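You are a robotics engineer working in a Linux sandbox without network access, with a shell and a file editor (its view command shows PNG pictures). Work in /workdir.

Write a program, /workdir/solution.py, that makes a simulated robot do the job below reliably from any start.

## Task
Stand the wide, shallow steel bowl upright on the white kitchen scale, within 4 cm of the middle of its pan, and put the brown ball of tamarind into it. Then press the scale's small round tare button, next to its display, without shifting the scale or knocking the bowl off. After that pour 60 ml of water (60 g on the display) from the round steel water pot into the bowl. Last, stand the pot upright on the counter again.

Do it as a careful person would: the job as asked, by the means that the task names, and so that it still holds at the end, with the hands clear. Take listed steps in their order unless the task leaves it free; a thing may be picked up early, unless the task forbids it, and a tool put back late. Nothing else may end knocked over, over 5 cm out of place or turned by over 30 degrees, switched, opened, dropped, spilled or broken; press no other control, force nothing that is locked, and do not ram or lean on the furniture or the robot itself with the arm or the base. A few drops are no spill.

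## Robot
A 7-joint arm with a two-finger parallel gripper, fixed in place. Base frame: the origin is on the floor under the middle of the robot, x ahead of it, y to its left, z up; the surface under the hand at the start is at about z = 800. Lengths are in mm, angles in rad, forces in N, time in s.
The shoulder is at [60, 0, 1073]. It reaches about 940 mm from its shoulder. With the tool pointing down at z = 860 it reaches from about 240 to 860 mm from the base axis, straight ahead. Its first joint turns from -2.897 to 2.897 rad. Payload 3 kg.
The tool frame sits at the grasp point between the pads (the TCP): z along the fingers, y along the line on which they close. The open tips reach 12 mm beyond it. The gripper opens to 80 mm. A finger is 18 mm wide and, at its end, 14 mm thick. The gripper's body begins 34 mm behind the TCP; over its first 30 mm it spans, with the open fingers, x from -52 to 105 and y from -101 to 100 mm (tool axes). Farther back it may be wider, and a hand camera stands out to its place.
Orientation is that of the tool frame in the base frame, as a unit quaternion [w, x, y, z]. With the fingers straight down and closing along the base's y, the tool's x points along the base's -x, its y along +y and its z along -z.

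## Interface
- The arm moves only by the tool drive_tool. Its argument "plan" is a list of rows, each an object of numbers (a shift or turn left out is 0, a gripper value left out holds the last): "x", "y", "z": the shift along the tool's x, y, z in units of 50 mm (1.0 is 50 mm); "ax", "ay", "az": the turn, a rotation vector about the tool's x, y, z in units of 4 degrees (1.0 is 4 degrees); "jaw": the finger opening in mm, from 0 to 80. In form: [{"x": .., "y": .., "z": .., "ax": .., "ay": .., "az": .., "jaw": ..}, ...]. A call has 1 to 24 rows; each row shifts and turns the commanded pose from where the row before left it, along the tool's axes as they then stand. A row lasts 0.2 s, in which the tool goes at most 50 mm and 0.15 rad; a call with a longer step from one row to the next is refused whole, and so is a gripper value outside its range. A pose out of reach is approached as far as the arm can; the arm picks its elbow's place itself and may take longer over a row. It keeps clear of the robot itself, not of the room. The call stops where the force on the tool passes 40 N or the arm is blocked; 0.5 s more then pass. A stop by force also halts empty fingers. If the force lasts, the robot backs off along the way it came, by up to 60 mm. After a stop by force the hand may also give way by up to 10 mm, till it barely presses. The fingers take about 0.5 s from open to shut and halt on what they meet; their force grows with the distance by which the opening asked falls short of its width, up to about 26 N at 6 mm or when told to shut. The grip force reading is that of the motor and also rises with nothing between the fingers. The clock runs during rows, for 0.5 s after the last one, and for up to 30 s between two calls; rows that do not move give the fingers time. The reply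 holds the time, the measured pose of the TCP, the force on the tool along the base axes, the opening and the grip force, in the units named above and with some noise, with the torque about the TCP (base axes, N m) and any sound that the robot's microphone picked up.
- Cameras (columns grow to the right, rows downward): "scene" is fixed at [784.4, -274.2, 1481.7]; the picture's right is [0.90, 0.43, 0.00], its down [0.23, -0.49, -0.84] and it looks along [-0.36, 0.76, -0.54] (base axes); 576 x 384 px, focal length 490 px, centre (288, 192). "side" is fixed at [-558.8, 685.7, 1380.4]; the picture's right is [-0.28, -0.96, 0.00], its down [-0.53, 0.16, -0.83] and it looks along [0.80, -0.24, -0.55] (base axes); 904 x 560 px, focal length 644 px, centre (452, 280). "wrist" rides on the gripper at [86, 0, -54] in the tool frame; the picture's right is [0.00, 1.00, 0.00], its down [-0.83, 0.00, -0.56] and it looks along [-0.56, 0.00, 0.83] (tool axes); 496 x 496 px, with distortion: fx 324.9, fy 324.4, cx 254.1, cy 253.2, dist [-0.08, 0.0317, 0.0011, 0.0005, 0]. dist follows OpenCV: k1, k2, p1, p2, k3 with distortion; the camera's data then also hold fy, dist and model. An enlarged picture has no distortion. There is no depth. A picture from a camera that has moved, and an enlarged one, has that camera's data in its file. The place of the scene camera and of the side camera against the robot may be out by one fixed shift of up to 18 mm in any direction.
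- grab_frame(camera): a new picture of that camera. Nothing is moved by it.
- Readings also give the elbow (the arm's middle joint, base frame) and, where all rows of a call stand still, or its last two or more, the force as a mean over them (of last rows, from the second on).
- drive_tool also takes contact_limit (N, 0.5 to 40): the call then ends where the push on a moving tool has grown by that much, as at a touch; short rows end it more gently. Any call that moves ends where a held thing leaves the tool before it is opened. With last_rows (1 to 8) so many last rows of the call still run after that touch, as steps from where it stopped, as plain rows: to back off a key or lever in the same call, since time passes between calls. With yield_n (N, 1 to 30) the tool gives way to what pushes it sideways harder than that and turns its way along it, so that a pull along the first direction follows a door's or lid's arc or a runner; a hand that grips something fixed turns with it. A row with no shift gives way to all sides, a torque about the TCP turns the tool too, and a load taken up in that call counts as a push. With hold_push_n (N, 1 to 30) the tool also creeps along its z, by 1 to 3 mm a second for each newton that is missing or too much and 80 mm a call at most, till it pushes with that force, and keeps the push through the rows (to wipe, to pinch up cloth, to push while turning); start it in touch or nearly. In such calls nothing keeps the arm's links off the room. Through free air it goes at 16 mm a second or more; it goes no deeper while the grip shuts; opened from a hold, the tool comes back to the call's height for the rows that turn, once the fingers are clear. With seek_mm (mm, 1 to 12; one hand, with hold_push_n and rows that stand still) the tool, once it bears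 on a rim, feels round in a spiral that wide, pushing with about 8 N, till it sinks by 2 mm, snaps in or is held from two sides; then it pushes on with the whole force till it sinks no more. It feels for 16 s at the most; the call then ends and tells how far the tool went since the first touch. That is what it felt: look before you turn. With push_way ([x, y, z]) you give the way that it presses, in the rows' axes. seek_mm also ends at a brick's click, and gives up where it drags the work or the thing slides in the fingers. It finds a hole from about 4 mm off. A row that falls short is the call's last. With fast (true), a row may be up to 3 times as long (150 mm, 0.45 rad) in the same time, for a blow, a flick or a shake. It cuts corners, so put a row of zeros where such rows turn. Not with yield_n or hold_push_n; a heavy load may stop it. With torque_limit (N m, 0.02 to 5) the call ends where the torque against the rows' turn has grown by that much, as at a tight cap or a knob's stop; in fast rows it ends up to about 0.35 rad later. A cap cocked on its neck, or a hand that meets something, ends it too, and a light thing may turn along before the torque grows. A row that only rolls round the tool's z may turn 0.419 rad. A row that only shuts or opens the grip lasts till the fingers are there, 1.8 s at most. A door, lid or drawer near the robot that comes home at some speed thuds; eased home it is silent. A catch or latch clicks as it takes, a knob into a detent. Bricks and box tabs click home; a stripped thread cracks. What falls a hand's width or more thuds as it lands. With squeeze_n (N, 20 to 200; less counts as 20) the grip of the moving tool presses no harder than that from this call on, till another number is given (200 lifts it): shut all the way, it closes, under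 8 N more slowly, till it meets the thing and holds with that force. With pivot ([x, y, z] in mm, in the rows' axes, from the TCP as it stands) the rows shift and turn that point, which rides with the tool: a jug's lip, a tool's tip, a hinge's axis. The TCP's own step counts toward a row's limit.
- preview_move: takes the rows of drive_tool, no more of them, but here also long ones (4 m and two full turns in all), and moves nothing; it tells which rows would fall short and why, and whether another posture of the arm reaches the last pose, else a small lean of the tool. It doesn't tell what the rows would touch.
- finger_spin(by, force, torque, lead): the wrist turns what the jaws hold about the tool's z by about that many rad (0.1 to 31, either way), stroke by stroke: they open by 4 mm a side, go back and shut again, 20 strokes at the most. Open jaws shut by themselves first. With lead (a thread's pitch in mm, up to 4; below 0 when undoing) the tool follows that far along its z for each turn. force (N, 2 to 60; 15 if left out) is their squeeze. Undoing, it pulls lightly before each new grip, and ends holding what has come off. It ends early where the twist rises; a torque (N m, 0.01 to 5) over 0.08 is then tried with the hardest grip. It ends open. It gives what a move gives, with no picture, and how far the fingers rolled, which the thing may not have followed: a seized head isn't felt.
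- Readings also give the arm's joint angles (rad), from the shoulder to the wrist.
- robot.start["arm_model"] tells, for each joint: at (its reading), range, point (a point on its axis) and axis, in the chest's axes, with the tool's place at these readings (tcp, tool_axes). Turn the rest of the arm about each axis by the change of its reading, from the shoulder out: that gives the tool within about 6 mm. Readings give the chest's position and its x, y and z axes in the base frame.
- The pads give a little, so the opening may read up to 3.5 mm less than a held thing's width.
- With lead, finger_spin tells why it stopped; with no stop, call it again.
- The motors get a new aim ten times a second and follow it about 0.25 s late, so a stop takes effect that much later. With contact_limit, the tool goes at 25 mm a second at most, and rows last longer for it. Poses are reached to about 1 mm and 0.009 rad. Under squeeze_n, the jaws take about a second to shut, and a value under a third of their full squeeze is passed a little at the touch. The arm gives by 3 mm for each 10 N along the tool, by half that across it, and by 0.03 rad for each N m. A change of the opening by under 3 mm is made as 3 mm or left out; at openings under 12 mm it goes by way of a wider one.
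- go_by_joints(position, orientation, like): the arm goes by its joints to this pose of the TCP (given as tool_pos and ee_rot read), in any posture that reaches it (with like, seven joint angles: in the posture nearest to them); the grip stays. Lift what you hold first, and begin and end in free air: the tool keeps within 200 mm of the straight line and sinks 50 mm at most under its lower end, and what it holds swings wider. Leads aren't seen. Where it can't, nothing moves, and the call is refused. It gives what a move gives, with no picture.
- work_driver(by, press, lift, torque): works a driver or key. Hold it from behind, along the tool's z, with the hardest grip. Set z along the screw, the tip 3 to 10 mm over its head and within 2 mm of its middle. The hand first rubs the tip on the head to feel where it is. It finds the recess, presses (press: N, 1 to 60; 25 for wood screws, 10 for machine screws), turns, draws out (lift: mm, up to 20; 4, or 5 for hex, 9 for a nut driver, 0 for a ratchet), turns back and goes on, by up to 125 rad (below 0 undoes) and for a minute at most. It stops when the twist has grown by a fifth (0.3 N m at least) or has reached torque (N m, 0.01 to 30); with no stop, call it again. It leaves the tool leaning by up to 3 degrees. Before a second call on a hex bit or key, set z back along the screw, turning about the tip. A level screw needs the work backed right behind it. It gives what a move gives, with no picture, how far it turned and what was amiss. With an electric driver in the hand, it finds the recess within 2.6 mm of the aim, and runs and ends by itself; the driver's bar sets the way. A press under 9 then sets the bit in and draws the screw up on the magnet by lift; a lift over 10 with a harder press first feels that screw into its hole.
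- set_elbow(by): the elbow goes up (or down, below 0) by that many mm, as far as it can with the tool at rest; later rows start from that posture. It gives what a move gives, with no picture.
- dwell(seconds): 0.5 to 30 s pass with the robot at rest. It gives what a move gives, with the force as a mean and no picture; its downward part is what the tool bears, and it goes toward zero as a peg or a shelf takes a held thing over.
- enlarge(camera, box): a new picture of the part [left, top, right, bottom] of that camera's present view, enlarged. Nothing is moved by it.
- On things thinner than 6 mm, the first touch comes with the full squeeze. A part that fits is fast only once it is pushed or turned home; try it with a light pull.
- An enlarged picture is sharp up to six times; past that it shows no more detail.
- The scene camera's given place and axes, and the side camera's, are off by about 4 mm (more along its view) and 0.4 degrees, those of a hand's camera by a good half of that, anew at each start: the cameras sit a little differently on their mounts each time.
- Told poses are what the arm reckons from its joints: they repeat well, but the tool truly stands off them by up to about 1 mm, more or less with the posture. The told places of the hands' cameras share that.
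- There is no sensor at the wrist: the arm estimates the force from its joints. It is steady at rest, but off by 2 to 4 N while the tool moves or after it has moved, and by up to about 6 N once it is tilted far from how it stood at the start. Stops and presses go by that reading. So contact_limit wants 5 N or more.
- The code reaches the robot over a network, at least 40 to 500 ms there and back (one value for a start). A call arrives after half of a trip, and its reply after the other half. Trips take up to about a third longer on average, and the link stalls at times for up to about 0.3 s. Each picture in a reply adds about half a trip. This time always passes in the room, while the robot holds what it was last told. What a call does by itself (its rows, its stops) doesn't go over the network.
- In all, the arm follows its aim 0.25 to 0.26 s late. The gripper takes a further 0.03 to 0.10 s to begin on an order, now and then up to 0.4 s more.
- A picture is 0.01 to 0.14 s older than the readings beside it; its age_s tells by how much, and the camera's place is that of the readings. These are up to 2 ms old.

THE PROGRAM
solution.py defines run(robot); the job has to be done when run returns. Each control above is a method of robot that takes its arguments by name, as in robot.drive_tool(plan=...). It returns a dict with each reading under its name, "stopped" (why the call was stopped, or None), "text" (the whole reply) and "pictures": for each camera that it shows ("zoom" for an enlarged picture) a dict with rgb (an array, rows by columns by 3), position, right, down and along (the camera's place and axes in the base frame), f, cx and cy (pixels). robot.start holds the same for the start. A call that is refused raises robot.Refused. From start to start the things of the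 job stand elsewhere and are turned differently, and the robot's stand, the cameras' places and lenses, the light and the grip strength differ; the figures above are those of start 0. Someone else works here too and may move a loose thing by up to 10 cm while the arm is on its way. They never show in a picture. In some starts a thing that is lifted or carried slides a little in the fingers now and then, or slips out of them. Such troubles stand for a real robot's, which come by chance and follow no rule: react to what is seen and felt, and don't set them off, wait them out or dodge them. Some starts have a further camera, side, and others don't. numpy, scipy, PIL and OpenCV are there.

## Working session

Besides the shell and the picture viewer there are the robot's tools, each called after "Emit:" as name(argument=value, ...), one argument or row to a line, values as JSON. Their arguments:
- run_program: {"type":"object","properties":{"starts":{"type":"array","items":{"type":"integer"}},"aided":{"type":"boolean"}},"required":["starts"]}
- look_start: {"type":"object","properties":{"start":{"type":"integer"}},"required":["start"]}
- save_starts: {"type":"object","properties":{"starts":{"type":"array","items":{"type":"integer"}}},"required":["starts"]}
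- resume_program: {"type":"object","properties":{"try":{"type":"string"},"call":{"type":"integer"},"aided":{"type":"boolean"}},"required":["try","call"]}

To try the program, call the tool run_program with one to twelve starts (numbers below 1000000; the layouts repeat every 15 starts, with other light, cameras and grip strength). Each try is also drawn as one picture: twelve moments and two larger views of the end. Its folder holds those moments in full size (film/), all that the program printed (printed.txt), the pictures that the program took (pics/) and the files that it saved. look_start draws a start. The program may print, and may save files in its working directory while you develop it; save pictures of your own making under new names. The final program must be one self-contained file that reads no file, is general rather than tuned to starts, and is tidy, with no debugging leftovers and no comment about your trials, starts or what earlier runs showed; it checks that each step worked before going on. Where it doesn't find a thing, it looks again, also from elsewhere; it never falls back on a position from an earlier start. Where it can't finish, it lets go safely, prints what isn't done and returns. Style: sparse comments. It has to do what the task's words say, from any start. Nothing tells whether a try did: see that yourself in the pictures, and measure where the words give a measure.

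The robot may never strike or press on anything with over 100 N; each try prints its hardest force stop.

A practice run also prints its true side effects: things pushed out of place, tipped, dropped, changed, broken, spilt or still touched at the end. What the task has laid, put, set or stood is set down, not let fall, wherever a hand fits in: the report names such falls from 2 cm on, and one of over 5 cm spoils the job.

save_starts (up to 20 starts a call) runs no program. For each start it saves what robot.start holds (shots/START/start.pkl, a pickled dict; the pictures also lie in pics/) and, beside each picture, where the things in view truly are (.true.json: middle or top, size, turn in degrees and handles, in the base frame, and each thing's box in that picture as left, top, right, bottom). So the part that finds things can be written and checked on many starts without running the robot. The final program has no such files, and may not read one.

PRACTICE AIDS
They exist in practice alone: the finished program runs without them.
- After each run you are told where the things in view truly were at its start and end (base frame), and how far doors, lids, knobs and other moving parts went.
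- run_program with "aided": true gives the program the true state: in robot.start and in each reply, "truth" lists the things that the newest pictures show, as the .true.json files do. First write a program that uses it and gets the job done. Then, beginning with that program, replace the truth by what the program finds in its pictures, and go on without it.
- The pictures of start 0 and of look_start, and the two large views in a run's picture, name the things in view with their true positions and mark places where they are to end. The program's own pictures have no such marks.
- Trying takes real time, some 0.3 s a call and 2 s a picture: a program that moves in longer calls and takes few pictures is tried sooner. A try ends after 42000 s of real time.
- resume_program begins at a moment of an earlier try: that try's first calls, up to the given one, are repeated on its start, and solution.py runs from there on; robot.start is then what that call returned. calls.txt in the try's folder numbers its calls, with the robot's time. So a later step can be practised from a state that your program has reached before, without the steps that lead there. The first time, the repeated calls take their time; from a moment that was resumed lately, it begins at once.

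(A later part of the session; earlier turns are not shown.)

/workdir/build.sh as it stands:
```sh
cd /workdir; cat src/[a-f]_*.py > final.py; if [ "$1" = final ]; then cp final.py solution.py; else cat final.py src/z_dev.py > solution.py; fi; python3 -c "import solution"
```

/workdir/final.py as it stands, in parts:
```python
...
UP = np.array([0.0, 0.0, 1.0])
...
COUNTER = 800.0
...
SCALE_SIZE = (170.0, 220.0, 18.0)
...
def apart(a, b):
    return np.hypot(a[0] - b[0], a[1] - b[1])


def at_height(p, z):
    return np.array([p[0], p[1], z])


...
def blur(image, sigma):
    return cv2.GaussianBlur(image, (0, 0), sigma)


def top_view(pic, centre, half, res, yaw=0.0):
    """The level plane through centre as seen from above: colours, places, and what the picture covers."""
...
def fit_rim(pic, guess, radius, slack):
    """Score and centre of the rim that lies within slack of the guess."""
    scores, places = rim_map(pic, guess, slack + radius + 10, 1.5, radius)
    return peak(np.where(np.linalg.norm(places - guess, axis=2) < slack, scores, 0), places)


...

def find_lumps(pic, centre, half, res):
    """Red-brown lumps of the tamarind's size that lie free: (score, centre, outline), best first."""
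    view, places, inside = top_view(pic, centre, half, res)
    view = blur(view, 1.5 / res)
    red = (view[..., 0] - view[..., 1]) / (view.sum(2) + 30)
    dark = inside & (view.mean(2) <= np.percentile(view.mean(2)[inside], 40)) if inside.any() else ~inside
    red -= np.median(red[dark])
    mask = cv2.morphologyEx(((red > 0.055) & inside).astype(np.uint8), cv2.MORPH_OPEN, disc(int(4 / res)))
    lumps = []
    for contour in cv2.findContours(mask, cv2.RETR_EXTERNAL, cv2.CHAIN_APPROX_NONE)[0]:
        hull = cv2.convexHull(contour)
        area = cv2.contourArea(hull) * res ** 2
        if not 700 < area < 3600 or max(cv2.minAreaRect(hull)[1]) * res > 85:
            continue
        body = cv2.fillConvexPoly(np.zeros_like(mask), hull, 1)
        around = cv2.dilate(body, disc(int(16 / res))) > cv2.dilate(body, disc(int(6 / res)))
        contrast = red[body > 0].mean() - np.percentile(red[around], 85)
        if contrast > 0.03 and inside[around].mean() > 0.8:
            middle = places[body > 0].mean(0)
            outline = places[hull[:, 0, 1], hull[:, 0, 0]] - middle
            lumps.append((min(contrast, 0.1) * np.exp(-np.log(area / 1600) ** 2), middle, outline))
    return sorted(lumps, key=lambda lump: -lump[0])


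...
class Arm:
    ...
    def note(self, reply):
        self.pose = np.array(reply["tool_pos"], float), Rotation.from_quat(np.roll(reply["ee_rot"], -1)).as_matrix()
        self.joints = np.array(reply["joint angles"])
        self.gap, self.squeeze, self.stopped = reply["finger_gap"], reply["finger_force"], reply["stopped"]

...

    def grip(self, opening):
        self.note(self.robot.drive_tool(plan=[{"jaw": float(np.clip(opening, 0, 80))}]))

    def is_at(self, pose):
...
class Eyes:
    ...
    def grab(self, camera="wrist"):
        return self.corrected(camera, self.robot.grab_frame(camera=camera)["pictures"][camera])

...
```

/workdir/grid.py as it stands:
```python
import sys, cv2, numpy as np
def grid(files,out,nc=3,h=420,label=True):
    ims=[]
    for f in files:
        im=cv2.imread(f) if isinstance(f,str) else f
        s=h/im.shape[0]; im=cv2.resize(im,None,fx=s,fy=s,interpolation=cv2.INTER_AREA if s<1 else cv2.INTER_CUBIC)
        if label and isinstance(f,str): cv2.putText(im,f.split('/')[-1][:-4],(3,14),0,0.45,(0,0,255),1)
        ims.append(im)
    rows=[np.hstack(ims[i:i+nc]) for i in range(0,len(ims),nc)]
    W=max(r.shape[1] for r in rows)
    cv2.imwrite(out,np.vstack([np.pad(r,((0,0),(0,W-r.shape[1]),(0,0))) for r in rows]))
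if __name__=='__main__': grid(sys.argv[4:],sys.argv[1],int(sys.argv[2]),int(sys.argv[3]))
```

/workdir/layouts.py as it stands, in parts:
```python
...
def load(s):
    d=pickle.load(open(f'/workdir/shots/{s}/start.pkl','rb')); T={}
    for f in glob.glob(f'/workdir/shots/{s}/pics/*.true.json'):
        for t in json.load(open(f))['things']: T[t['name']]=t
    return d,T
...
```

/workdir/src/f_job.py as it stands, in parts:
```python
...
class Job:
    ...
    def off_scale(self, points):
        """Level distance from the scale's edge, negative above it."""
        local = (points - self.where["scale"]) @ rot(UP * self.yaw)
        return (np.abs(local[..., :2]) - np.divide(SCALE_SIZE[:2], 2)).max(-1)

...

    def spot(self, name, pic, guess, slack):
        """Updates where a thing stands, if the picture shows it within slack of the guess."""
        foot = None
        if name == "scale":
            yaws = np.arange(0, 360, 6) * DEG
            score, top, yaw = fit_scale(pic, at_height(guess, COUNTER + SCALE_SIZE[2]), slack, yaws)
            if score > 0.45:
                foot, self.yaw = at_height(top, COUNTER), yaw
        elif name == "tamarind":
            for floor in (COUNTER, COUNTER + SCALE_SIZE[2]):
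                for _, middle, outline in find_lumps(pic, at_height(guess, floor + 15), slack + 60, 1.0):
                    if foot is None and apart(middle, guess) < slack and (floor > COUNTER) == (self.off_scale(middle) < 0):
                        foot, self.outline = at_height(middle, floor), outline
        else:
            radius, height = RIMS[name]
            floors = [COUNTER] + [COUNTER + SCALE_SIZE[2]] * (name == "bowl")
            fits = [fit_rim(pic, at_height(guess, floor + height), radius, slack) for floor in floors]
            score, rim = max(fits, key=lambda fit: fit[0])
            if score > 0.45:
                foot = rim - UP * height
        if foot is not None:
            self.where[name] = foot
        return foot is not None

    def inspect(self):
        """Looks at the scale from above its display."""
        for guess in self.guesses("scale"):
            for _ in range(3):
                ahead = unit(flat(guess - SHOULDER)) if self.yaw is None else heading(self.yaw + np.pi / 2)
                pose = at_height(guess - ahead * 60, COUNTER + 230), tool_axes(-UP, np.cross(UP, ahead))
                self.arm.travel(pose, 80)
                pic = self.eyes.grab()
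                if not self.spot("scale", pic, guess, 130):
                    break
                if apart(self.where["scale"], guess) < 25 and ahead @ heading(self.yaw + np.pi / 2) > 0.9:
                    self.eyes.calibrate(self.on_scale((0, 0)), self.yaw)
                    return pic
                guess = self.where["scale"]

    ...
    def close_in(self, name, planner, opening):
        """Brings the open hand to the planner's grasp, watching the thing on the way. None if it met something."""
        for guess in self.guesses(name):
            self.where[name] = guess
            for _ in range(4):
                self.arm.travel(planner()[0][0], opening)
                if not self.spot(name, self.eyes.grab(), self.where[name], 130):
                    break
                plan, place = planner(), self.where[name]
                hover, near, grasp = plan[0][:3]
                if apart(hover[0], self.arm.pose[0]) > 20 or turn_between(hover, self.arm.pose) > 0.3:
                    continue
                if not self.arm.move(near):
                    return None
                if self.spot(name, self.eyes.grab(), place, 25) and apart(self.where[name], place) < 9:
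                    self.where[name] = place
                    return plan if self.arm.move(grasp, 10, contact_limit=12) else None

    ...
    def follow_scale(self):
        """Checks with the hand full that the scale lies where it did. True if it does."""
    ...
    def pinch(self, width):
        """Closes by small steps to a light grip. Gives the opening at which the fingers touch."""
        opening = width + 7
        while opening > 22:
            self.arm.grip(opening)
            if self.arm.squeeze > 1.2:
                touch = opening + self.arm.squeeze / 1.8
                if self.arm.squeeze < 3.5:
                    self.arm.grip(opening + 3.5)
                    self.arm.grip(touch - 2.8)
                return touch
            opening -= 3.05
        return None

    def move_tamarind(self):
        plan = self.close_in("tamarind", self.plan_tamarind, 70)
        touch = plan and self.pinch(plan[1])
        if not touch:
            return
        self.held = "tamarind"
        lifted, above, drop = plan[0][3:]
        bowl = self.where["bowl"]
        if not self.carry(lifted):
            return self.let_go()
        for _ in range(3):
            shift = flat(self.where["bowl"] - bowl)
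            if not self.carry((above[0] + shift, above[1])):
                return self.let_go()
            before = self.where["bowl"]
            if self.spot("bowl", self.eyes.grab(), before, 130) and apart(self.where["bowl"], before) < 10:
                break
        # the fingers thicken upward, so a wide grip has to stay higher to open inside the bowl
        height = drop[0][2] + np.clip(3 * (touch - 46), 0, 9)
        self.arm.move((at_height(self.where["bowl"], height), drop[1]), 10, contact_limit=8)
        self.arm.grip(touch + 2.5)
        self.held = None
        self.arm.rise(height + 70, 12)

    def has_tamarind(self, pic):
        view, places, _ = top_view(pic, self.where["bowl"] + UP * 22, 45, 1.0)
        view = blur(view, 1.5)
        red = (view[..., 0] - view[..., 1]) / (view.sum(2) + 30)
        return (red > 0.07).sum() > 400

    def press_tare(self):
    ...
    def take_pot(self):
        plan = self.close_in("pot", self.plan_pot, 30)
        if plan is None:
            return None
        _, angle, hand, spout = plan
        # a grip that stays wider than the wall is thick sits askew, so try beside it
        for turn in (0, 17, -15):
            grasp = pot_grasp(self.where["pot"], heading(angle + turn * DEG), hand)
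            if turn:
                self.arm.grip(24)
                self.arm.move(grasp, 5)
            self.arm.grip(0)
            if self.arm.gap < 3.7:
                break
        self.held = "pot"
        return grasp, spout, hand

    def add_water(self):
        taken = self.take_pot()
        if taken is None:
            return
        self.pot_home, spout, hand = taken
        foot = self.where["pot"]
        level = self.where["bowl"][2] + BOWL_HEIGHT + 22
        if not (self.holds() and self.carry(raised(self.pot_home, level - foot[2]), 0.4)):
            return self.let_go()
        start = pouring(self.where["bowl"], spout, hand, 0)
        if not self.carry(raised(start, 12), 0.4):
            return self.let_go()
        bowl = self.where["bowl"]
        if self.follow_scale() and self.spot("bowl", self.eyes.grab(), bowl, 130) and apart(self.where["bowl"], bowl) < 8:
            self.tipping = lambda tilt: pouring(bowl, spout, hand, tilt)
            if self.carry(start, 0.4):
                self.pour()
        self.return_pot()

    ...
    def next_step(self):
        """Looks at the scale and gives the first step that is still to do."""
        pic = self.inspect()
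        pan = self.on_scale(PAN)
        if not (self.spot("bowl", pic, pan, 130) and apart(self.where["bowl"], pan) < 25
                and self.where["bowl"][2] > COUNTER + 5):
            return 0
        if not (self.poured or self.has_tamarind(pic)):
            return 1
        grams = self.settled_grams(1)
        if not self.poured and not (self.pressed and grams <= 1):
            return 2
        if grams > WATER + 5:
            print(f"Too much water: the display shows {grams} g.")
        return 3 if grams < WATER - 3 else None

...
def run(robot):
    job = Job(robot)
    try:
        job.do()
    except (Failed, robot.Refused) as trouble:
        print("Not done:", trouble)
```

```bash
cd /workdir && cut -c1-170 runs/014_start0/log.txt | head -150; wc -l src/*
```

```text
   0.0 likely scale [array([366., 510.]), array([366., 438.]), array([390., 576.])] err [7. 2.]
   4.0   #1 drive 12 [  67.2  439.8 1179.9] gap 80.0 0.0 F [0.8, 0.5, -0.6] q [ 1.6 -0.4 -0.   2.2 -0.   1.3  0. ] 
   6.5   #3 drive 6 [ 286.6  376.8 1178.2] gap 80.0 0.1 F [-1.8, 1.0, 0.5] q [ 1.4 -0.4 -0.3  2.2 -0.1  1.3  0.1] 
   8.8   #5 drive 7 [ 462.8  179.2 1181.3] gap 80.0 0.0 F [-1.5, 2.1, 0.4] q [ 1.  -0.4 -0.5  2.2 -0.2  1.4  0.2] 
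   8.8 likely scale [array([360., 510.]), array([426., 534.]), array([384., 444.])] err [1. 2.]
   8.8 likely bowl [array([105., 605.]), array([625. , 267.5]), array([855. , 107.5])] err [1. 1.]
   8.8 likely pot [array([630., 280.]), array([ 85. , 572.5]), array([525. , 302.5])] err [2. 1.]
   8.8 likely tamarind [array([174.1, 708. ])] err [-0.9 -3. ]
  16.9   #9 drive 10 [ 328.9  459.1 1030. ] gap 80.0 0.1 F [0.1, 1.4, -1.8] q [ 1.3 -0.  -0.3  2.2  0.   1.   0. ] 
  16.9     fit_scale p009_wrist 0.95 [357.3 508.9 818. ] 0.0
  16.9 spot scale p009_wrist True [357.3 508.9 800. ] err [-1.7  0.9]
  19.1   #11 drive 5 [ 356.8  448.9 1030.7] gap 80.0 0.1 F [-2.0, 0.7, -0.3] q [ 1.3  0.  -0.3  2.2  0.   1.  -0.6] 
  19.1     fit_scale p010_wrist 0.95 [357.5 507.9 818. ] 0.0
  19.1 spot scale p010_wrist True [357.5 507.9 800. ] err [-1.5 -0.1]
  19.1     fit_scale p011_scene 0.79 [369.7 512.6 818. ] 0.0
  19.1     fit_scale p012_side 0.64 [371.4 509.2 818. ] -1.0
  19.1     rim p012_side 60.0 0.24 [371.  450.8 857. ]
  19.1     rim p012_side 60.0 0.24 [366.3 448.1 875. ]
  19.1 spot bowl p012_side False [105. 605. 800.] err [1. 1.]
  19.1 NEXT 0
  22.6   #15 drive 7 [159.7 604.8 973.9] gap 40.0 0.1 F [1.8, 1.7, -0.6] q [ 1.5  0.3 -0.2  1.9  0.2  1.  -0.3] 
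  22.6     rim p013_wrist 60.0 0.83 [102.2 604.9 857. ]
  22.6     rim p013_wrist 60.0 0.39 [115.5 596.  875. ]
  22.6 spot bowl p013_wrist True [102.2 604.9 800. ] err [-1.8  0.9]
  24.2   #17 drive 3 [155.6 605.3 887.4] gap 40.0 0.1 F [-0.4, 1.1, -0.2] q [ 1.5  0.4 -0.2  2.   0.3  0.8 -0.4] 
  24.2     rim p014_wrist 60.0 0.11 [ 90.3 597.1 857. ]
  24.2     rim p014_wrist 60.0 0.12 [102.2 592.9 875. ]
  24.2 spot bowl p014_wrist False [102.2 604.9 800. ] err [59.2  8.9]
  25.8   #19 drive 3 [156.7 605.  975. ] gap 40.0 0.1 F [-0.8, 1.1, -0.9] q [ 1.5  0.3 -0.2  1.9  0.2  1.  -0.3] 
  25.8     rim p015_wrist 60.0 0.66 [ 33.1 596.1 857. ]
  25.8     rim p015_wrist 60.0 0.4 [ 39.4 586.9 875. ]
  25.8 spot bowl p015_wrist True [ 33.1 596.1 800. ] err [1.1 1.1]
  27.3   #21 drive 2 [ 86.9 595.1 975.4] gap 40.0 0.0 F [-0.6, -0.5, -0.8] q [ 1.6  0.3 -0.1  2.   0.2  0.9 -0.2] 
  27.3     rim p016_wrist 60.0 0.84 [ 31.6 596.  857. ]
  27.3     rim p016_wrist 60.0 0.39 [ 32.9 583.9 875. ]
  27.3 spot bowl p016_wrist True [ 31.6 596.  800. ] err [-0.4  1. ]
  29.0   #23 drive 3 [ 85.6 596.3 887. ] gap 40.0 0.0 F [0.7, 1.2, 0.4] q [ 1.6  0.4 -0.1  2.   0.3  0.7 -0.3] 
  29.0     rim p017_wrist 60.0 0.58 [ 31.7 594.5 857. ]
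  29.0     rim p017_wrist 60.0 0.22 [ 31.8 572.5 875. ]
  29.0 spot bowl p017_wrist True [ 31.7 594.5 800. ] err [-0.3 -0.5]
  31.6   #25 drive 5 [ 85.1 596.4 846.1] gap 40.0 0.0 F [0.9, 0.6, 0.8] q [ 1.6  0.5 -0.1  2.   0.3  0.7 -0.3] 
  32.7   #26 drive 1 [ 85.  596.4 846.2] gap 2.9 26.3 F [1.4, 1.3, 0.3] q [ 1.6  0.5 -0.1  2.   0.3  0.7 -0.3] 
  34.2   #27 drive 4 [ 85.7 596.1 893.2] gap 2.9 25.8 F [0.8, 0.9, -3.8] q [ 1.6  0.4 -0.1  2.   0.3  0.8 -0.3] 
  39.5   #28 drive 23 [402.7 495.3 893.6] gap 2.9 26.1 F [-0.3, 2.4, -1.7] q [ 1.2  0.4 -0.3  2.   0.4  0.8 -0.3] 
  39.5 follow True
  42.0   #32 drive 2 [403.6 497.7 877.6] gap 2.9 26.3 F [0.5, 2.2, -0.9] q [ 1.3  0.5 -0.3  2.   0.4  0.8 -0.4] 
  44.5   #33 drive 20 [403.6 497.5 864.2] gap 2.9 26.3 F [-0.6, 1.7, 0.1] q [ 1.2  0.5 -0.3  2.   0.4  0.7 -0.4] STOP stopped in row 9: the force on the tool changed by a
  45.6   #34 drive 1 [403.5 497.5 864.1] gap 27.8 0.1 F [-0.9, 1.7, 0.4] q [ 1.2  0.5 -0.3  2.   0.4  0.7 -0.4] 
  47.3   #35 drive 5 [408.7 493.1 913.9] gap 27.8 0.0 F [-0.9, -0.3, -0.6] q [ 1.3  0.4 -0.3  2.   0.4  0.8 -0.3] 
  48.4   #36 drive 2 [408.7 493.2 949.5] gap 27.8 0.1 F [-1.6, 1.0, -2.1] q [ 1.3  0.3 -0.4  2.   0.3  0.9 -0.3] 
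  50.3   #37 drive 6 [ 357.3  447.9 1030. ] gap 80.0 0.0 F [-0.1, 1.2, -1.6] q [ 1.3  0.  -0.3  2.2  0.   1.  -0.6] 
  50.3     fit_scale p021_wrist 0.83 [357.5 508.3 818. ] 0.0
  50.3 spot scale p021_wrist True [357.5 508.3 800. ] err [-1.5  0.3]
  50.3     rim p021_wrist 60.0 0.66 [354.5 529.2 857. ]
  50.3     rim p021_wrist 60.0 0.8 [356.1 520.4 875. ]
  50.3 spot bowl p021_wrist True [356.1 520.4 818. ] err [-0.9  0.4]
  50.3 has_tamarind False
  50.3 NEXT 1
  53.6   #39 drive 10 [175.8 708.6 960.7] gap 69.9 0.0 F [0.2, 0.7, -0.8] q [ 1.5  0.6 -0.2  1.4  0.1  1.1 -0.2] 
  53.6 spot tamarind p022_wrist True [172.8 707.9 800. ] err [-2.2 -3.1]
  55.3   #41 drive 3 [172.5 708.5 871.6] gap 69.9 0.1 F [0.1, 2.1, -0.1] q [ 1.5  0.8 -0.1  1.5  0.1  0.9 -0.5] 
  55.3 spot tamarind p023_wrist True [172.3 706.9 800. ] err [-2.7 -4.1]
  58.3   #43 drive 6 [174.4 708.1 820.5] gap 69.9 0.0 F [0.0, 1.0, 0.1] q [ 1.5  0.8 -0.1  1.5  0.1  0.8 -0.5] 
  59.4   #44 drive 1 [174.6 708.  820.6] gap 49.9 0.2 F [-0.6, 0.6, -0.2] q [ 1.5  0.8 -0.1  1.5  0.1  0.8 -0.5] 
  60.9   #45 drive 1 [174.6 708.  820.6] gap 47.0 0.1 F [-0.7, 0.5, -0.2] q [ 1.5  0.8 -0.1  1.5  0.1  0.8 -0.5] 
  62.2   #46 drive 1 [174.6 708.  820.6] gap 44.1 0.2 F [-0.6, 0.5, -0.2] q [ 1.5  0.8 -0.1  1.5  0.1  0.8 -0.5] 
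  63.6   #47 drive 1 [174.6 708.  820.6] gap 41.5 1.2 F [-0.9, 0.6, -0.2] q [ 1.5  0.8 -0.1  1.5  0.1  0.8 -0.5] 
  65.2   #48 drive 1 [174.6 708.1 821. ] gap 40.0 8.1 F [-0.8, 0.2, 2.0] q [ 1.5  0.8 -0.1  1.5  0.1  0.8 -0.5] 
  65.2 pinch 43.2 42.45707515516609
  67.3   #49 drive 7 [173.6 708.8 915.4] gap 39.7 7.7 F [0.1, 0.5, -3.5] q [ 1.5  0.7 -0.1  1.5  0.1  1.  -0.5] 
  71.8   #50 drive 19 [356.1 520.6 916.4] gap 39.7 7.8 F [-0.4, 2.3, -0.4] q [ 1.3  0.4 -0.3  2.   0.1  0.8 -0.5] 
  71.8     rim p024_wrist 60.0 0.33 [357.6 525.  857. ]
  71.8     rim p024_wrist 60.0 0.51 [356.1 521.6 875. ]
  71.8 spot bowl p024_wrist True [356.1 521.6 818. ] err [-0.9  1.6]
  75.5   #52 drive 7 [356.  521.6 852.3] gap 39.7 7.8 F [0.8, 1.9, -0.2] q [ 1.3  0.5 -0.2  2.   0.2  0.6 -0.5] 
  76.6   #53 drive 1 [356.  521.6 852.4] gap 44.7 0.1 F [0.8, 1.8, 0.1] q [ 1.3  0.5 -0.2  2.   0.2  0.6 -0.5] 
  78.5   #54 drive 6 [356.3 521.3 922. ] gap 44.7 0.0 F [-1.6, 2.1, 0.1] q [ 1.3  0.4 -0.3  2.   0.1  0.8 -0.5] 
  79.5   #55 drive 1 [356.4 521.1 949.8] gap 44.7 0.1 F [-0.8, 1.7, -0.7] q [ 1.3  0.3 -0.3  2.   0.1  0.8 -0.5] 
  80.9   #56 drive 3 [ 357.1  448.  1030.3] gap 79.8 0.1 F [0.1, 1.7, -1.4] q [ 1.3  0.  -0.3  2.2  0.   1.  -0.6] 
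  80.9     fit_scale p025_wrist 0.83 [357.5 508.  818. ] 0.0
  80.9 spot scale p025_wrist True [357.5 508.  800. ] err [-1.5  0. ]
  80.9     rim p025_wrist 60.0 0.69 [354.5 529.2 857. ]
  80.9     rim p025_wrist 60.0 0.81 [356.  521.5 875. ]
  80.9 spot bowl p025_wrist True [356.  521.5 818. ] err [-1.   1.5]
  80.9 has_tamarind True
  83.3     read p026_zoom [180.0, 0.95, -0.19]
  85.3     read p027_zoom [180.0, 0.95, -0.19]
  85.3 GRAMS 180
  85.3 NEXT 2
  87.7   #62 drive 7 [413.  422.5 943.1] gap 0.0 20.3 F [-0.6, 0.2, 0.1] q [ 1.1  0.2 -0.3  2.2  0.4  0.7 -1.6] 
  87.7 follow True
  90.6   #66 drive 5 [412.9 422.3 846.6] gap 0.0 20.3 F [-2.8, 1.4, -2.0] q [ 1.1  0.4 -0.3  2.2  0.6  0.5 -1.7] 
  93.6   #67 drive 14 [412.6 423.  833.1] gap 0.0 20.3 F [-1.7, 0.6, 2.6] q [ 1.1  0.4 -0.2  2.2  0.7  0.5 -1.8] STOP stopped in row 12: the force on the tool changed by 
  95.5   #68 drive 6 [411.9 422.3 941.7] gap 0.0 20.3 F [-1.0, 1.7, -2.9] q [ 1.1  0.2 -0.3  2.2  0.4  0.7 -1.6] 
  96.4   #69 drive 1 [411.8 422.2 950.2] gap 0.0 19.9 F [-0.5, -0.3, -1.1] q [ 1.1  0.2 -0.3  2.2  0.4  0.7 -1.6] 
  98.3   #70 drive 6 [ 357.6  448.  1029.6] gap 79.5 0.0 F [0.1, 0.0, -0.5] q [ 1.3  0.  -0.3  2.2 -0.   1.  -0.6] 
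  98.3     fit_scale p031_wrist 0.83 [357.6 508.4 818. ] 0.0
  98.3 spot scale p031_wrist True [357.6 508.4 800. ] err [-1.4  0.4]
  98.3     rim p031_wrist 60.0 0.71 [354.6 529.4 857. ]
  98.3     rim p031_wrist 60.0 0.81 [356.2 520.6 875. ]
  98.3 spot bowl p031_wrist True [356.2 520.6 818. ] err [-0.8  0.6]
  98.3 has_tamarind True
 100.6     read p032_zoom [0.0, 0.96, -0.38]
 102.6     read p033_zoom [0.0, 0.96, -0.38]
 102.6 GRAMS 0
 102.6 NEXT 3
 105.4   #76 drive 8 [557.8 260.2 999.9] gap 30.2 0.0 F [0.0, 3.1, -0.7] q [ 1.   0.  -0.5  2.4 -0.2  0.4 -1.2] 
 105.4     rim p034_wrist 39.0 0.7 [628.4 277.2 907. ]
 105.4 spot pot p034_wrist True [628.4 277.2 800. ] err [ 0.4 -1.8]
 107.0   #78 drive 3 [582.7 264.6 935.5] gap 30.2 0.1 F [-0.3, 1.9, -0.3] q [ 1.   0.2 -0.5  2.3  0.1  0.2 -1.4] 
 107.0     rim p035_wrist 39.0 0.58 [628.  275.6 907. ]
 107.0 spot pot p035_wrist True [628.  275.6 800. ] err [ 0.  -3.4]
 109.6   #80 drive 4 [595.9 268.4 898.6] gap 30.2 0.0 F [-1.6, 0.4, 0.3] q [ 0.9  0.3 -0.4  2.3  0.2  0.2 -1.5] 
 110.7   #81 drive 1 [595.7 268.7 899.7] gap 5.5 26.5 F [-0.9, -0.7, 2.1] q [ 0.9  0.3 -0.4  2.3  0.2  0.2 -1.5] 
 111.8   #82 drive 1 [595.3 269.5 898.5] gap 24.4 0.0 F [-0.5, -0.4, -0.7] q [ 0.9  0.3 -0.4  2.3  0.2  0.2 -1.4] 
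 113.3   #83 drive 3 [601.3 258.9 899.5] gap 24.4 0.1 F [-1.0, 2.1, -0.5] q [ 0.5  0.3 -0.1  2.3  0.3  0.2 -1.9] 
 114.4   #84 drive 1 [601.1 259.4 899.6] gap 4.1 26.1 F [-1.8, 3.0, -1.4] q [ 0.5  0.3 -0.1  2.3  0.3  0.2 -1.9] 
 115.5   #85 drive 1 [601.2 259.3 899.6] gap 24.1 0.1 F [-1.5, 2.1, -1.5] q [ 0.5  0.3 -0.1  2.3  0.3  0.2 -1.9] 
 117.2   #86 drive 5 [595.3 276.4 899. ] gap 24.1 0.1 F [-0.5, 2.3, -1.2] q [ 1.2  0.4 -0.6  2.3  0.1  0.2 -1.1] 
 118.2   #87 drive 1 [595.2 276.9 898.6] gap 3.2 25.6 F [-1.0, 2.6, -1.0] q [ 1.2  0.4 -0.6  2.3  0.1  0.2 -1.1] 
 120.9   #88 drive 10 [595.7 276.7 995.8] gap 2.9 26.5 F [0.3, 3.0, -5.9] q [ 1.3  0.2 -0.8  2.2 -0.1  0.5 -1. ] 
 126.5   #89 drive 24 [384.8 418.3 995.4] gap 2.9 26.1 F [-1.5, 2.0, -4.7] q [ 1.5 -0.1 -0.6  2.5 -0.3  0.3 -1.2] 
 129.6   #90 drive 12 [310.1 441.  995.8] gap 2.9 26.1 F [0.2, 0.1, -5.8] q [ 1.6 -0.2 -0.6  2.6 -0.2  0.3 -1.4] 
 129.6 follow True
 129.6     rim p039_wrist 60.0 0.28 [362.4 531.  857. ]
 129.6     rim p039_wrist 60.0 0.3 [357.6 520.4 875. ]
 129.6 spot bowl p039_wrist False [356.2 520.6 818. ] err [-0.8  0.6]
 131.9   #95 drive 1 [310.2 440.9 995.8] gap 2.9 26.0 F [0.1, 0.1, -5.8] q [ 1.6 -0.2 -0.6  2.6 -0.2  0.3 -1.4] 
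 137.4   #96 drive 24 [531.  337.7 996.2] gap 2.9 26.1 F [0.6, 1.7, -5.1] q [ 1.3  0.1 -0.7  2.3 -0.2  0.4 -1. ] 
 140.5   #97 drive 12 [595.4 277.7 996.3] gap 2.9 26.5 F [-0.5, 1.0, -5.7] q [ 1.3  0.2 -0.8  2.2 -0.1  0.5 -1. ] 
 144.5   #98 drive 11 [595.8 277.9 913.1] gap 2.9 26.0 F [-0.8, 3.7, -5.9] q [ 1.2  0.4 -0.7  2.3  0.1  0.3 -1. ] 
 147.2   #99 drive 21 [595.3 277.4 899.7] gap 2.9 25.6 F [-0.3, 0.3, -3.3] q [ 1.1  0.4 -0.6  2.3  0.1  0.2 -1.1] STOP stopped in row 10: the force on the tool changed by
 148.3   #100 drive 1 [595.8 277.4 899.2] gap 27.8 0.0 F [-0.9, 0.7, -0.5] q [ 1.1  0.4 -0.6  2.3  0.1  0.2 -1.1] 
 150.0   #101 drive 5 [576.5 277.2 945.8] gap 27.8 0.1 F [0.4, 0.6, -2.3] q [ 1.3  0.3 -0.8  2.3 -0.1  0.3 -0.9] 
 151.1   #102 drive 2 [ 554.7  277.4 1001.6] gap 27.8 0.1 F [-0.2, 0.7, -1.7] q [ 1.4  0.  -0.9  2.3 -0.4  0.5 -0.7] 
 151.1     rim p040_wrist 39.0 0.69 [626.6 275.8 907. ]
 151.1 spot pot p040_wrist True [626.6 275.8 800. ] err [ 0.6 -1.2]
 154.3   #104 drive 7 [ 359.1  447.7 1030. ] gap 79.5 0.1 F [1.1, 1.2, -0.9] q [ 1.6  0.  -0.6  2.2  0.   1.  -0.6] 
 154.3     fit_scale p041_wrist 0.83 [357.6 508.8 818. ] 0.0
 154.3 spot scale p041_wrist True [357.6 508.8 800. ] err [-1.4  0.8]
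 154.3     rim p041_wrist 60.0 0.7 [354.5 529.8 857. ]
 154.3     rim p041_wrist 60.0 0.81 [356.1 521.  875. ]
 154.3 spot bowl p041_wrist True [356.1 521.  818. ] err [-0.9  1. ]
 154.3 has_tamarind True
 156.6     read p042_zoom [0.0, 0.96, 0.0]
 158.6     read p043_zoom [0.0, 0.95, 0.0]
 158.6 GRAMS 0
 158.6 NEXT 3
 162.0   #110 drive 8 [ 553.3  258.1 1001.1] gap 29.6 0.0 F [-0.9, 0.4, -1.2] q [ 1.3 -0.  -0.8  2.4 -0.2  0.4 -1.2] 
 162.0     rim p044_wrist 39.0 0.7 [626.4 275.7 907. ]
   42 src/a_head.py
   49 src/b_geom.py
  186 src/c_vis.py
  146 src/d_arm.py
   88 src/e_eyes.py
  509 src/f_job.py
   50 src/z_dev.py
 1070 total
```

```bash
cd /workdir && grep -v "drive" runs/014_start0/log.txt | tail -22 | cut -c1-150; cat > pv.py <<'EOF'
import sys,pickle,cv2,glob
from grid import grid
def P(run,n): return pickle.load(open(glob.glob(f'/workdir/runs/{run}*/p{int(n):03d}_*.pkl')[0],'rb'))
if __name__=='__main__':
    ims=[]
    for a in sys.argv[3:]:
        if '_' in a or a.endswith('.png'): run=a; continue
        im=P(run,a)['rgb'][:,:,::-1].copy(); cv2.putText(im,f'{run[4:]}:{a}',(3,20),0,0.7,(0,0,255),2); ims.append(im)
    grid(ims,'v/a.png',int(sys.argv[1]),int(sys.argv[2]))
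EOF
python3 pv.py 4 380 014_start0 5 17 22 24 25 35 39 36
```

```text
 158.6     read p043_zoom [0.0, 0.95, 0.0]
 158.6 GRAMS 0
 158.6 NEXT 3
 162.0     rim p044_wrist 39.0 0.7 [626.4 275.7 907. ]
 162.0 spot pot p044_wrist True [626.4 275.7 800. ] err [ 0.4 -1.3]
 163.6     rim p045_wrist 39.0 0.59 [626.1 274.2 907. ]
 163.6 spot pot p045_wrist True [626.1 274.2 800. ] err [ 0.1 -2.8]
 187.7 follow True
 187.7     rim p049_wrist 60.0 0.27 [362.2 530.  857. ]
 187.7     rim p049_wrist 60.0 0.29 [357.5 519.6 875. ]
 187.7 spot bowl p049_wrist False [356.1 521.  818. ] err [-0.9  1. ]
 210.2     rim p050_wrist 39.0 0.7 [624.8 272.5 907. ]
 210.2 spot pot p050_wrist True [624.8 272.5 800. ] err [-0.2 -0.5]
 213.3     fit_scale p051_wrist 0.83 [357.7 508.2 818. ] 0.0
 213.3 spot scale p051_wrist True [357.7 508.2 800. ] err [-1.3  0.2]
 213.3     rim p051_wrist 60.0 0.68 [354.6 529.3 857. ]
 213.3     rim p051_wrist 60.0 0.8 [356.2 521.6 875. ]
 213.3 spot bowl p051_wrist True [356.2 521.6 818. ] err [-0.8  1.6]
 213.3 has_tamarind False
 213.3 NEXT 1
 216.7 spot tamarind p052_wrist False [172.8 707.9 800. ] err [-184.2  184.9]
 220.3 likely tamarind [array([364.2, 526.2])] err [7.2 3.2]
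```

View /workdir/v/a.png

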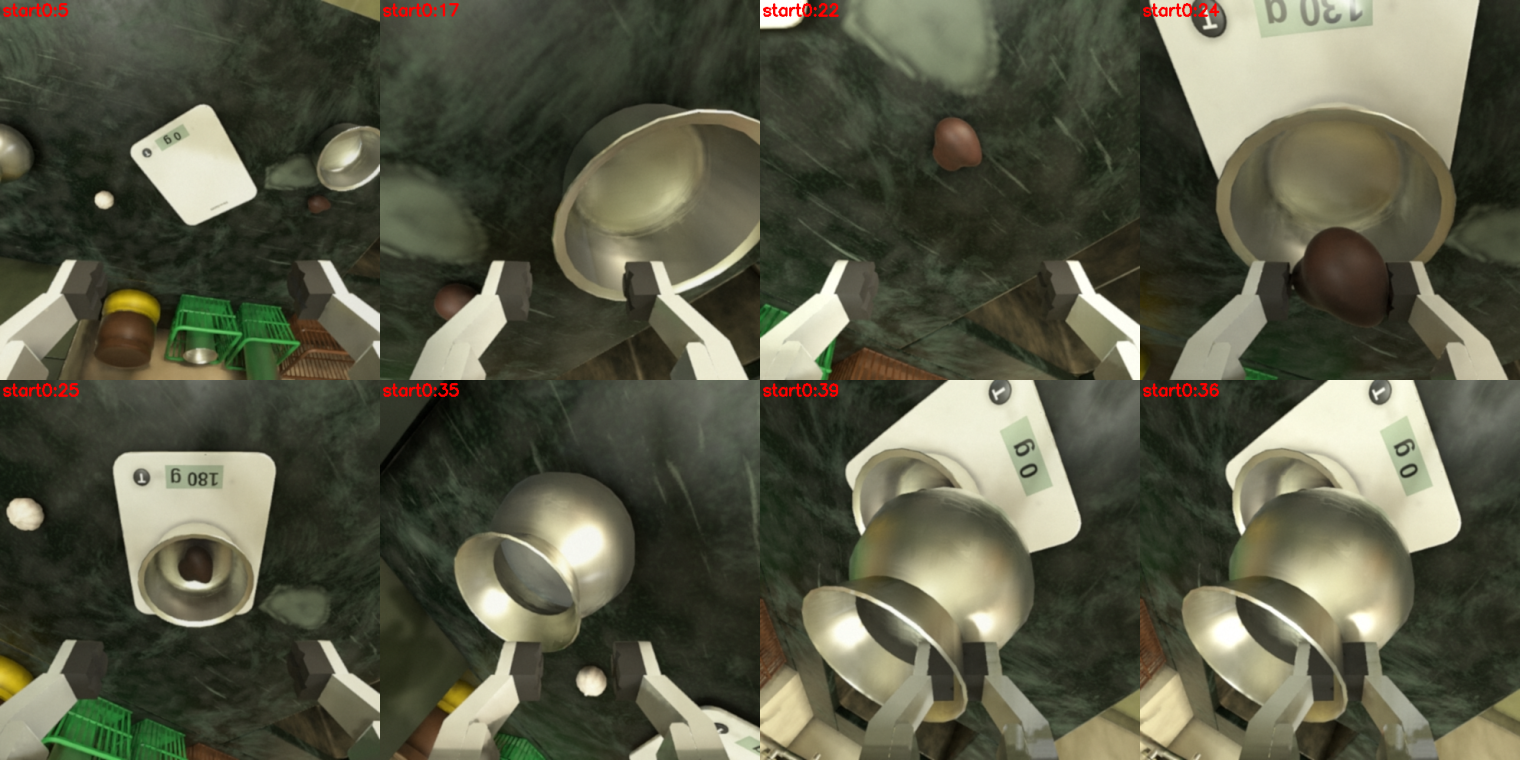

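```bash
cd /workdir && cat > t.py <<'EOF'
from final import *; from pv import P
for n in (21,25,31,41,51):
    p=P('014_start0',n); v=blur(top_view(p,np.array([356,521,840.]),36,1.0)[0],1.5); g=v.mean(2); red=(v[...,0]-v[...,1])/(v.sum(2)+30)
    m=g<0.45*np.percentile(g,85)
    print(n,np.percentile(g,[5,25,50,85]).round(),m.sum(),(red>0.07).sum(),(red>0.04).sum(),v[m].mean(0).round() if m.any() else '',np.median(red[~m]).round(3))
EOF
python3 t.py
python3 - <<'EOF'
import re
p='/workdir/src/f_job.py'; s=open(p).read()
def rep(a,b):
    global s
    assert s.count(a)==1,(s.count(a),a); s=s.replace(a,b)
rep('''            floors = [COUNTER] + [COUNTER + SCALE_SIZE[2]] * (name == "bowl")
            fits = [fit_rim(pic, at_height(guess, floor + height), radius, slack) for floor in floors]
            score, rim = max(fits, key=lambda fit: fit[0])
            if score > 0.45:
                foot = rim - UP * height
''','''            for floor in (COUNTER, COUNTER + SCALE_SIZE[2]):
                score, rim = fit_rim(pic, at_height(guess, floor + height), radius, slack)
                if score > least and (floor > COUNTER) == (self.off_scale(rim) < 0):
                    foot, least = rim - UP * height, score
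''')
rep('def spot(self, name, pic, guess, slack):','def spot(self, name, pic, guess, slack, least=0.45):')
rep('''            if score > 0.45:
                foot, self.yaw''','''            if score > least:
                foot, self.yaw''')
rep('''        opening = width + 7
        while opening > 22:
            self.arm.grip(opening)
            if self.arm.squeeze > 1.2:
                touch = opening + self.arm.squeeze / 1.8
                if self.arm.squeeze < 3.5:
                    self.arm.grip(opening + 3.5)
                    self.arm.grip(touch - 2.8)
                return touch
            opening -= 3.05
        return None
''','''        for opening in np.arange(width + 5, max(width - 18, 20), -1.2):
            # the jaws make no step under 3 mm, so each goes by way of a wider opening
            self.arm.grip(opening + 4.4, opening)
            if self.arm.squeeze > 3:
                return opening + self.arm.squeeze / 2
        return None
''')
rep('''        view, places, _ = top_view(pic, self.where["bowl"] + UP * 22, 45, 1.0)
        view = blur(view, 1.5)
        red = (view[..., 0] - view[..., 1]) / (view.sum(2) + 30)
        return (red > 0.07).sum() > 400
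''','''        view = blur(top_view(pic, self.where["bowl"] + UP * 22, 40, 1.0)[0], 1.5)
        grey, red = view.mean(2), redness(view)
        dark = grey < 0.6 * np.percentile(grey, 85)
        return (dark & (red > np.median(red[~dark]) + 0.03)).sum() > 300
''')
rep('''        for turn in (0, 17, -15):''','''        for turn in (0, 20, -12):''')
rep('if self.arm.gap < 3.7:','if self.arm.gap < 4.3:')
rep('''        if self.follow_scale() and self.spot("bowl", self.eyes.grab(), bowl, 130) and apart(self.where["bowl"], bowl) < 8:''',
'''        if self.follow_scale() and self.still_there("bowl"):''')
rep('''            before = self.where["bowl"]
            if self.spot("bowl", self.eyes.grab(), before, 130) and apart(self.where["bowl"], before) < 10:
                break
''','''            if self.still_there("bowl") or not self.spot("bowl", self.eyes.grab(), self.where["bowl"], 130, 0.35):
                break
''')
rep('''                plan, place = planner(), self.where[name]
''','''                plan = planner()
''')
rep('''                if self.spot(name, self.eyes.grab(), place, 25) and apart(self.where[name], place) < 9:
                    self.where[name] = place
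''','''                if self.still_there(name):
''')
rep('''    def inspect(self):''','''    def still_there(self, name):
        """Whether a thing, which the hand may partly hide, stands where it was seen."""
        place = self.where[name]
        seen = self.spot(name, self.eyes.grab(), place, 25, 0.2) and apart(self.where[name], place) < 8
        self.where[name] = place
        return seen

    def inspect(self):''')
rep("if not (self.poured or self.has_tamarind(pic)):","if not (self.pressed or self.has_tamarind(pic)):")
open(p,'w').write(s)
p='/workdir/src/d_arm.py'; s=open(p).read()
rep('''    def grip(self, opening):
        self.note(self.robot.drive_tool(plan=[{"jaw": float(np.clip(opening, 0, 80))}]))
''','''    def grip(self, *openings):
        self.note(self.robot.drive_tool(plan=[{"jaw": float(np.clip(opening, 0, 80))} for opening in openings]))
''')
open(p,'w').write(s)
p='/workdir/src/c_vis.py'; s=open(p).read()
rep('''    red = (view[..., 0] - view[..., 1]) / (view.sum(2) + 30)
''','''    red = redness(view)
''')
rep('''def find_lumps(''','''def redness(view):
    return (view[..., 0] - view[..., 1]) / (view.sum(2) + 30)


def find_lumps(''')
open(p,'w').write(s)
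EOF
sh build.sh
```

```text
21 [109. 122. 134. 186.] 0 0 0  0.009
25 [ 31.  43.  82. 141.] 2130 492 1330 [50. 42. 31.] 0.011
31 [ 29.  40.  79. 133.] 2110 482 1299 [46. 39. 29.] 0.011
41 [ 31.  43.  82. 142.] 2155 506 1334 [50. 43. 31.] 0.011
51 [ 35.  48.  92. 154.] 2081 375 1300 [55. 47. 34.] 0.011
```

Emit:
run_program(
  starts=[1,2,3,10],
  aided=true,
)

```text
start 1: the program ran to its end; ended at 242 s after 157 calls; force stops 0; side effects: none; picture: runs/015_start1/film.png
truly, at the start (base frame, mm): steel small bowl middle [120.0, 522.0, 829.0], turned -107.0 degrees; kitchen scale pan top [354.0, 448.0, 818.0], turned -68.0 degrees; tamarind pulp middle [295.0, 806.0, 812.0], turned -11.0 degrees; kitchen scale tare button middle [279.0, 358.0, 819.0], slid to -0.0 (shut 0.0, open 2.0); steel water pot middle [538.0, 96.0, 854.0], turned -56.0 degrees; granite counter top [382.0, 523.0, 800.0], turned -45.0 degrees; kitchen scale middle [338.0, 441.0, 809.0], turned -68.0 degrees
truly, at the end (base frame, mm): steel small bowl middle [357.0, 447.0, 847.0], turned -139.0 degrees; kitchen scale pan top [354.0, 448.0, 818.0], turned -68.0 degrees; tamarind pulp middle [349.0, 441.0, 834.0], turned -27.0 degrees; kitchen scale tare button middle [279.0, 358.0, 819.0], slid to -0.0 (shut 0.0, open 2.0); steel water pot middle [535.0, 89.0, 854.0], turned -57.0 degrees; granite counter top [382.0, 523.0, 800.0], turned -45.0 degrees; kitchen scale middle [338.0, 441.0, 809.0], turned -68.0 degrees; garlic middle [607.0, 412.0, 816.0], turned -45.0 degrees; sink side top drawer middle [220.0, 510.0, 614.0], slid to 0.0 (shut 0.0, open 368.0)
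truly, parts that move: kitchen scale tare button slides from 0 (shut) to 2 (open) mm: -0 at the start, -0 to 1.3 on the way, -0 at the end; sink side top drawer slides from 0 (shut) to 368 (open) mm: 0 at the start, 0 to 0 on the way, 0 at the end; sink side middle drawer slides from 0 (shut) to 368 (open) mm: 0 at the start, 0 to 0 on the way, 0 at the end; stove side top drawer slides from 0 (shut) to 368 (open) mm: 0 at the start, 0 to 0 on the way, 0 at the end

start 2: the program ran to its end; ended at 289 s after 198 calls; force stops 0; side effects: grinder lota tipped; tamarind ball broken; spilled 10 ml or g; grinder lota is still touched; something was spilt; picture: runs/015_start2/film.png
truly, at the start (base frame, mm): steel small bowl middle [140.0, 637.0, 829.0], turned 25.0 degrees; kitchen scale pan top [314.0, 526.0, 818.0], turned -45.0 degrees; tamarind pulp middle [302.0, 717.0, 812.0], turned 140.0 degrees; kitchen scale tare button middle [279.0, 414.0, 819.0], slid to -0.0 (shut 0.0, open 2.0); steel water pot middle [487.0, 390.0, 854.0], turned -9.0 degrees; granite counter top [382.0, 594.0, 800.0], turned -45.0 degrees; kitchen scale middle [301.0, 513.0, 809.0], turned -45.0 degrees; garlic middle [563.0, 492.0, 816.0], turned -45.0 degrees
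truly, at the end (base frame, mm): steel small bowl middle [314.0, 524.0, 847.0], turned 1.0 degrees; tamarind pulp middle [314.0, 526.0, 834.0], turned 133.0 degrees; kitchen scale tare button middle [279.0, 414.0, 819.0], slid to -0.0 (shut 0.0, open 2.0); steel water pot middle [232.0, 500.0, 934.0], turned -44.0 degrees; kitchen scale middle [301.0, 513.0, 809.0], turned -45.0 degrees; garlic middle [563.0, 492.0, 816.0], turned -45.0 degrees; sink side top drawer middle [220.0, 580.0, 614.0], slid to 0.0 (shut 0.0, open 368.0)
truly, parts that move: kitchen scale tare button slides from 0 (shut) to 2 (open) mm: -0 at the start, -0 to 1.2 on the way, -0 at the end; sink side top drawer slides from 0 (shut) to 368 (open) mm: 0 at the start, 0 to 0 on the way, 0 at the end; sink side middle drawer slides from 0 (shut) to 368 (open) mm: 0 at the start, 0 to 0 on the way, 0 at the end
Not done: the display cannot be read

start 3: the program ran to its end; ended at 185 s after 143 calls; force stops 1, the hardest at 40 N; side effects: grinder lota tipped; spilled 7 ml or g; grinder lota is still touched; something was spilt; picture: runs/015_start3/film.png
truly, at the start (base frame, mm): steel small bowl middle [261.0, 334.0, 829.0], turned -52.0 degrees; kitchen scale pan top [422.0, 230.0, 818.0], turned -46.0 degrees; tamarind pulp middle [428.0, 693.0, 812.0], turned 114.0 degrees; kitchen scale tare button middle [386.0, 118.0, 819.0], slid to -0.0 (shut 0.0, open 2.0); steel water pot middle [714.0, 121.0, 854.0], turned -37.0 degrees; granite counter top [523.0, 311.0, 800.0], turned -45.0 degrees; kitchen scale middle [409.0, 217.0, 809.0], turned -46.0 degrees
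truly, at the end (base frame, mm): steel small bowl middle [416.0, 229.0, 847.0], turned -87.0 degrees; kitchen scale pan top [422.0, 230.0, 818.0], turned -46.0 degrees; tamarind pulp middle [417.0, 233.0, 834.0], turned 87.0 degrees; kitchen scale tare button middle [386.0, 118.0, 819.0], slid to -0.0 (shut 0.0, open 2.0); steel water pot middle [407.0, 146.0, 934.0], turned 0.0 degrees; granite counter top [523.0, 311.0, 800.0], turned -45.0 degrees; kitchen scale middle [409.0, 217.0, 809.0], turned -46.0 degrees; garlic middle [699.0, 249.0, 816.0], turned -45.0 degrees; sink side top drawer middle [361.0, 298.0, 614.0], slid to 0.0 (shut 0.0, open 368.0)
truly, parts that move: kitchen scale tare button slides from 0 (shut) to 2 (open) mm: -0 at the start, -0 to 1.3 on the way, -0 at the end; sink side top drawer slides from 0 (shut) to 368 (open) mm: 0 at the start, 0 to 0 on the way, 0 at the end; sink side middle drawer slides from 0 (shut) to 368 (open) mm: 0 at the start, 0 to 0 on the way, 0 at the end; purifier switch turns from 0 (shut) to 30 (open) degrees: 0 at the start, 0 to 0 on the way, 0 at the end; purifier tap turns from 0 (shut) to 90 (open) degrees: 0 at the start, 0 to 0 on the way, 0 at the end
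Not done: the display cannot be read

start 10: the program ran to its end; ended at 300 s after 191 calls; force stops 0; side effects: none; picture: runs/015_start10/film.png
truly, at the start (base frame, mm): steel small bowl middle [173.0, 463.0, 829.0], turned 38.0 degrees; kitchen scale pan top [403.0, 586.0, 818.0], turned 7.0 degrees; tamarind pulp middle [-17.0, 833.0, 812.0], turned -34.0 degrees; kitchen scale tare button middle [470.0, 490.0, 819.0], slid to -0.0 (shut 0.0, open 2.0); steel water pot middle [709.0, 509.0, 854.0], turned 56.0 degrees; granite counter top [400.0, 640.0, 800.0], turned 0.0 degrees; kitchen scale middle [405.0, 568.0, 809.0], turned 7.0 degrees
truly, at the end (base frame, mm): steel small bowl middle [403.0, 590.0, 847.0], turned 23.0 degrees; kitchen scale pan top [403.0, 586.0, 818.0], turned 7.0 degrees; tamarind pulp middle [404.0, 586.0, 834.0], turned 0.0 degrees; kitchen scale tare button middle [470.0, 490.0, 819.0], slid to -0.0 (shut 0.0, open 2.0); steel water pot middle [708.0, 506.0, 854.0], turned 59.0 degrees; granite counter top [400.0, 640.0, 800.0], turned 0.0 degrees; kitchen scale middle [405.0, 568.0, 809.0], turned 7.0 degrees; garlic middle [568.0, 720.0, 816.0], turned 0.0 degrees; sink side top drawer middle [295.0, 516.0, 614.0], slid to 0.0 (shut 0.0, open 368.0)
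truly, parts that move: kitchen scale tare button slides from 0 (shut) to 2 (open) mm: -0 at the start, -0 to 1.5 on the way, -0 at the end; sink side top drawer slides from 0 (shut) to 368 (open) mm: 0 at the start, 0 to 0 on the way, 0 at the end; sink side middle drawer slides from 0 (shut) to 368 (open) mm: 0 at the start, 0 to 0 on the way, 0 at the end
Too much water: the display shows 67 g.
```

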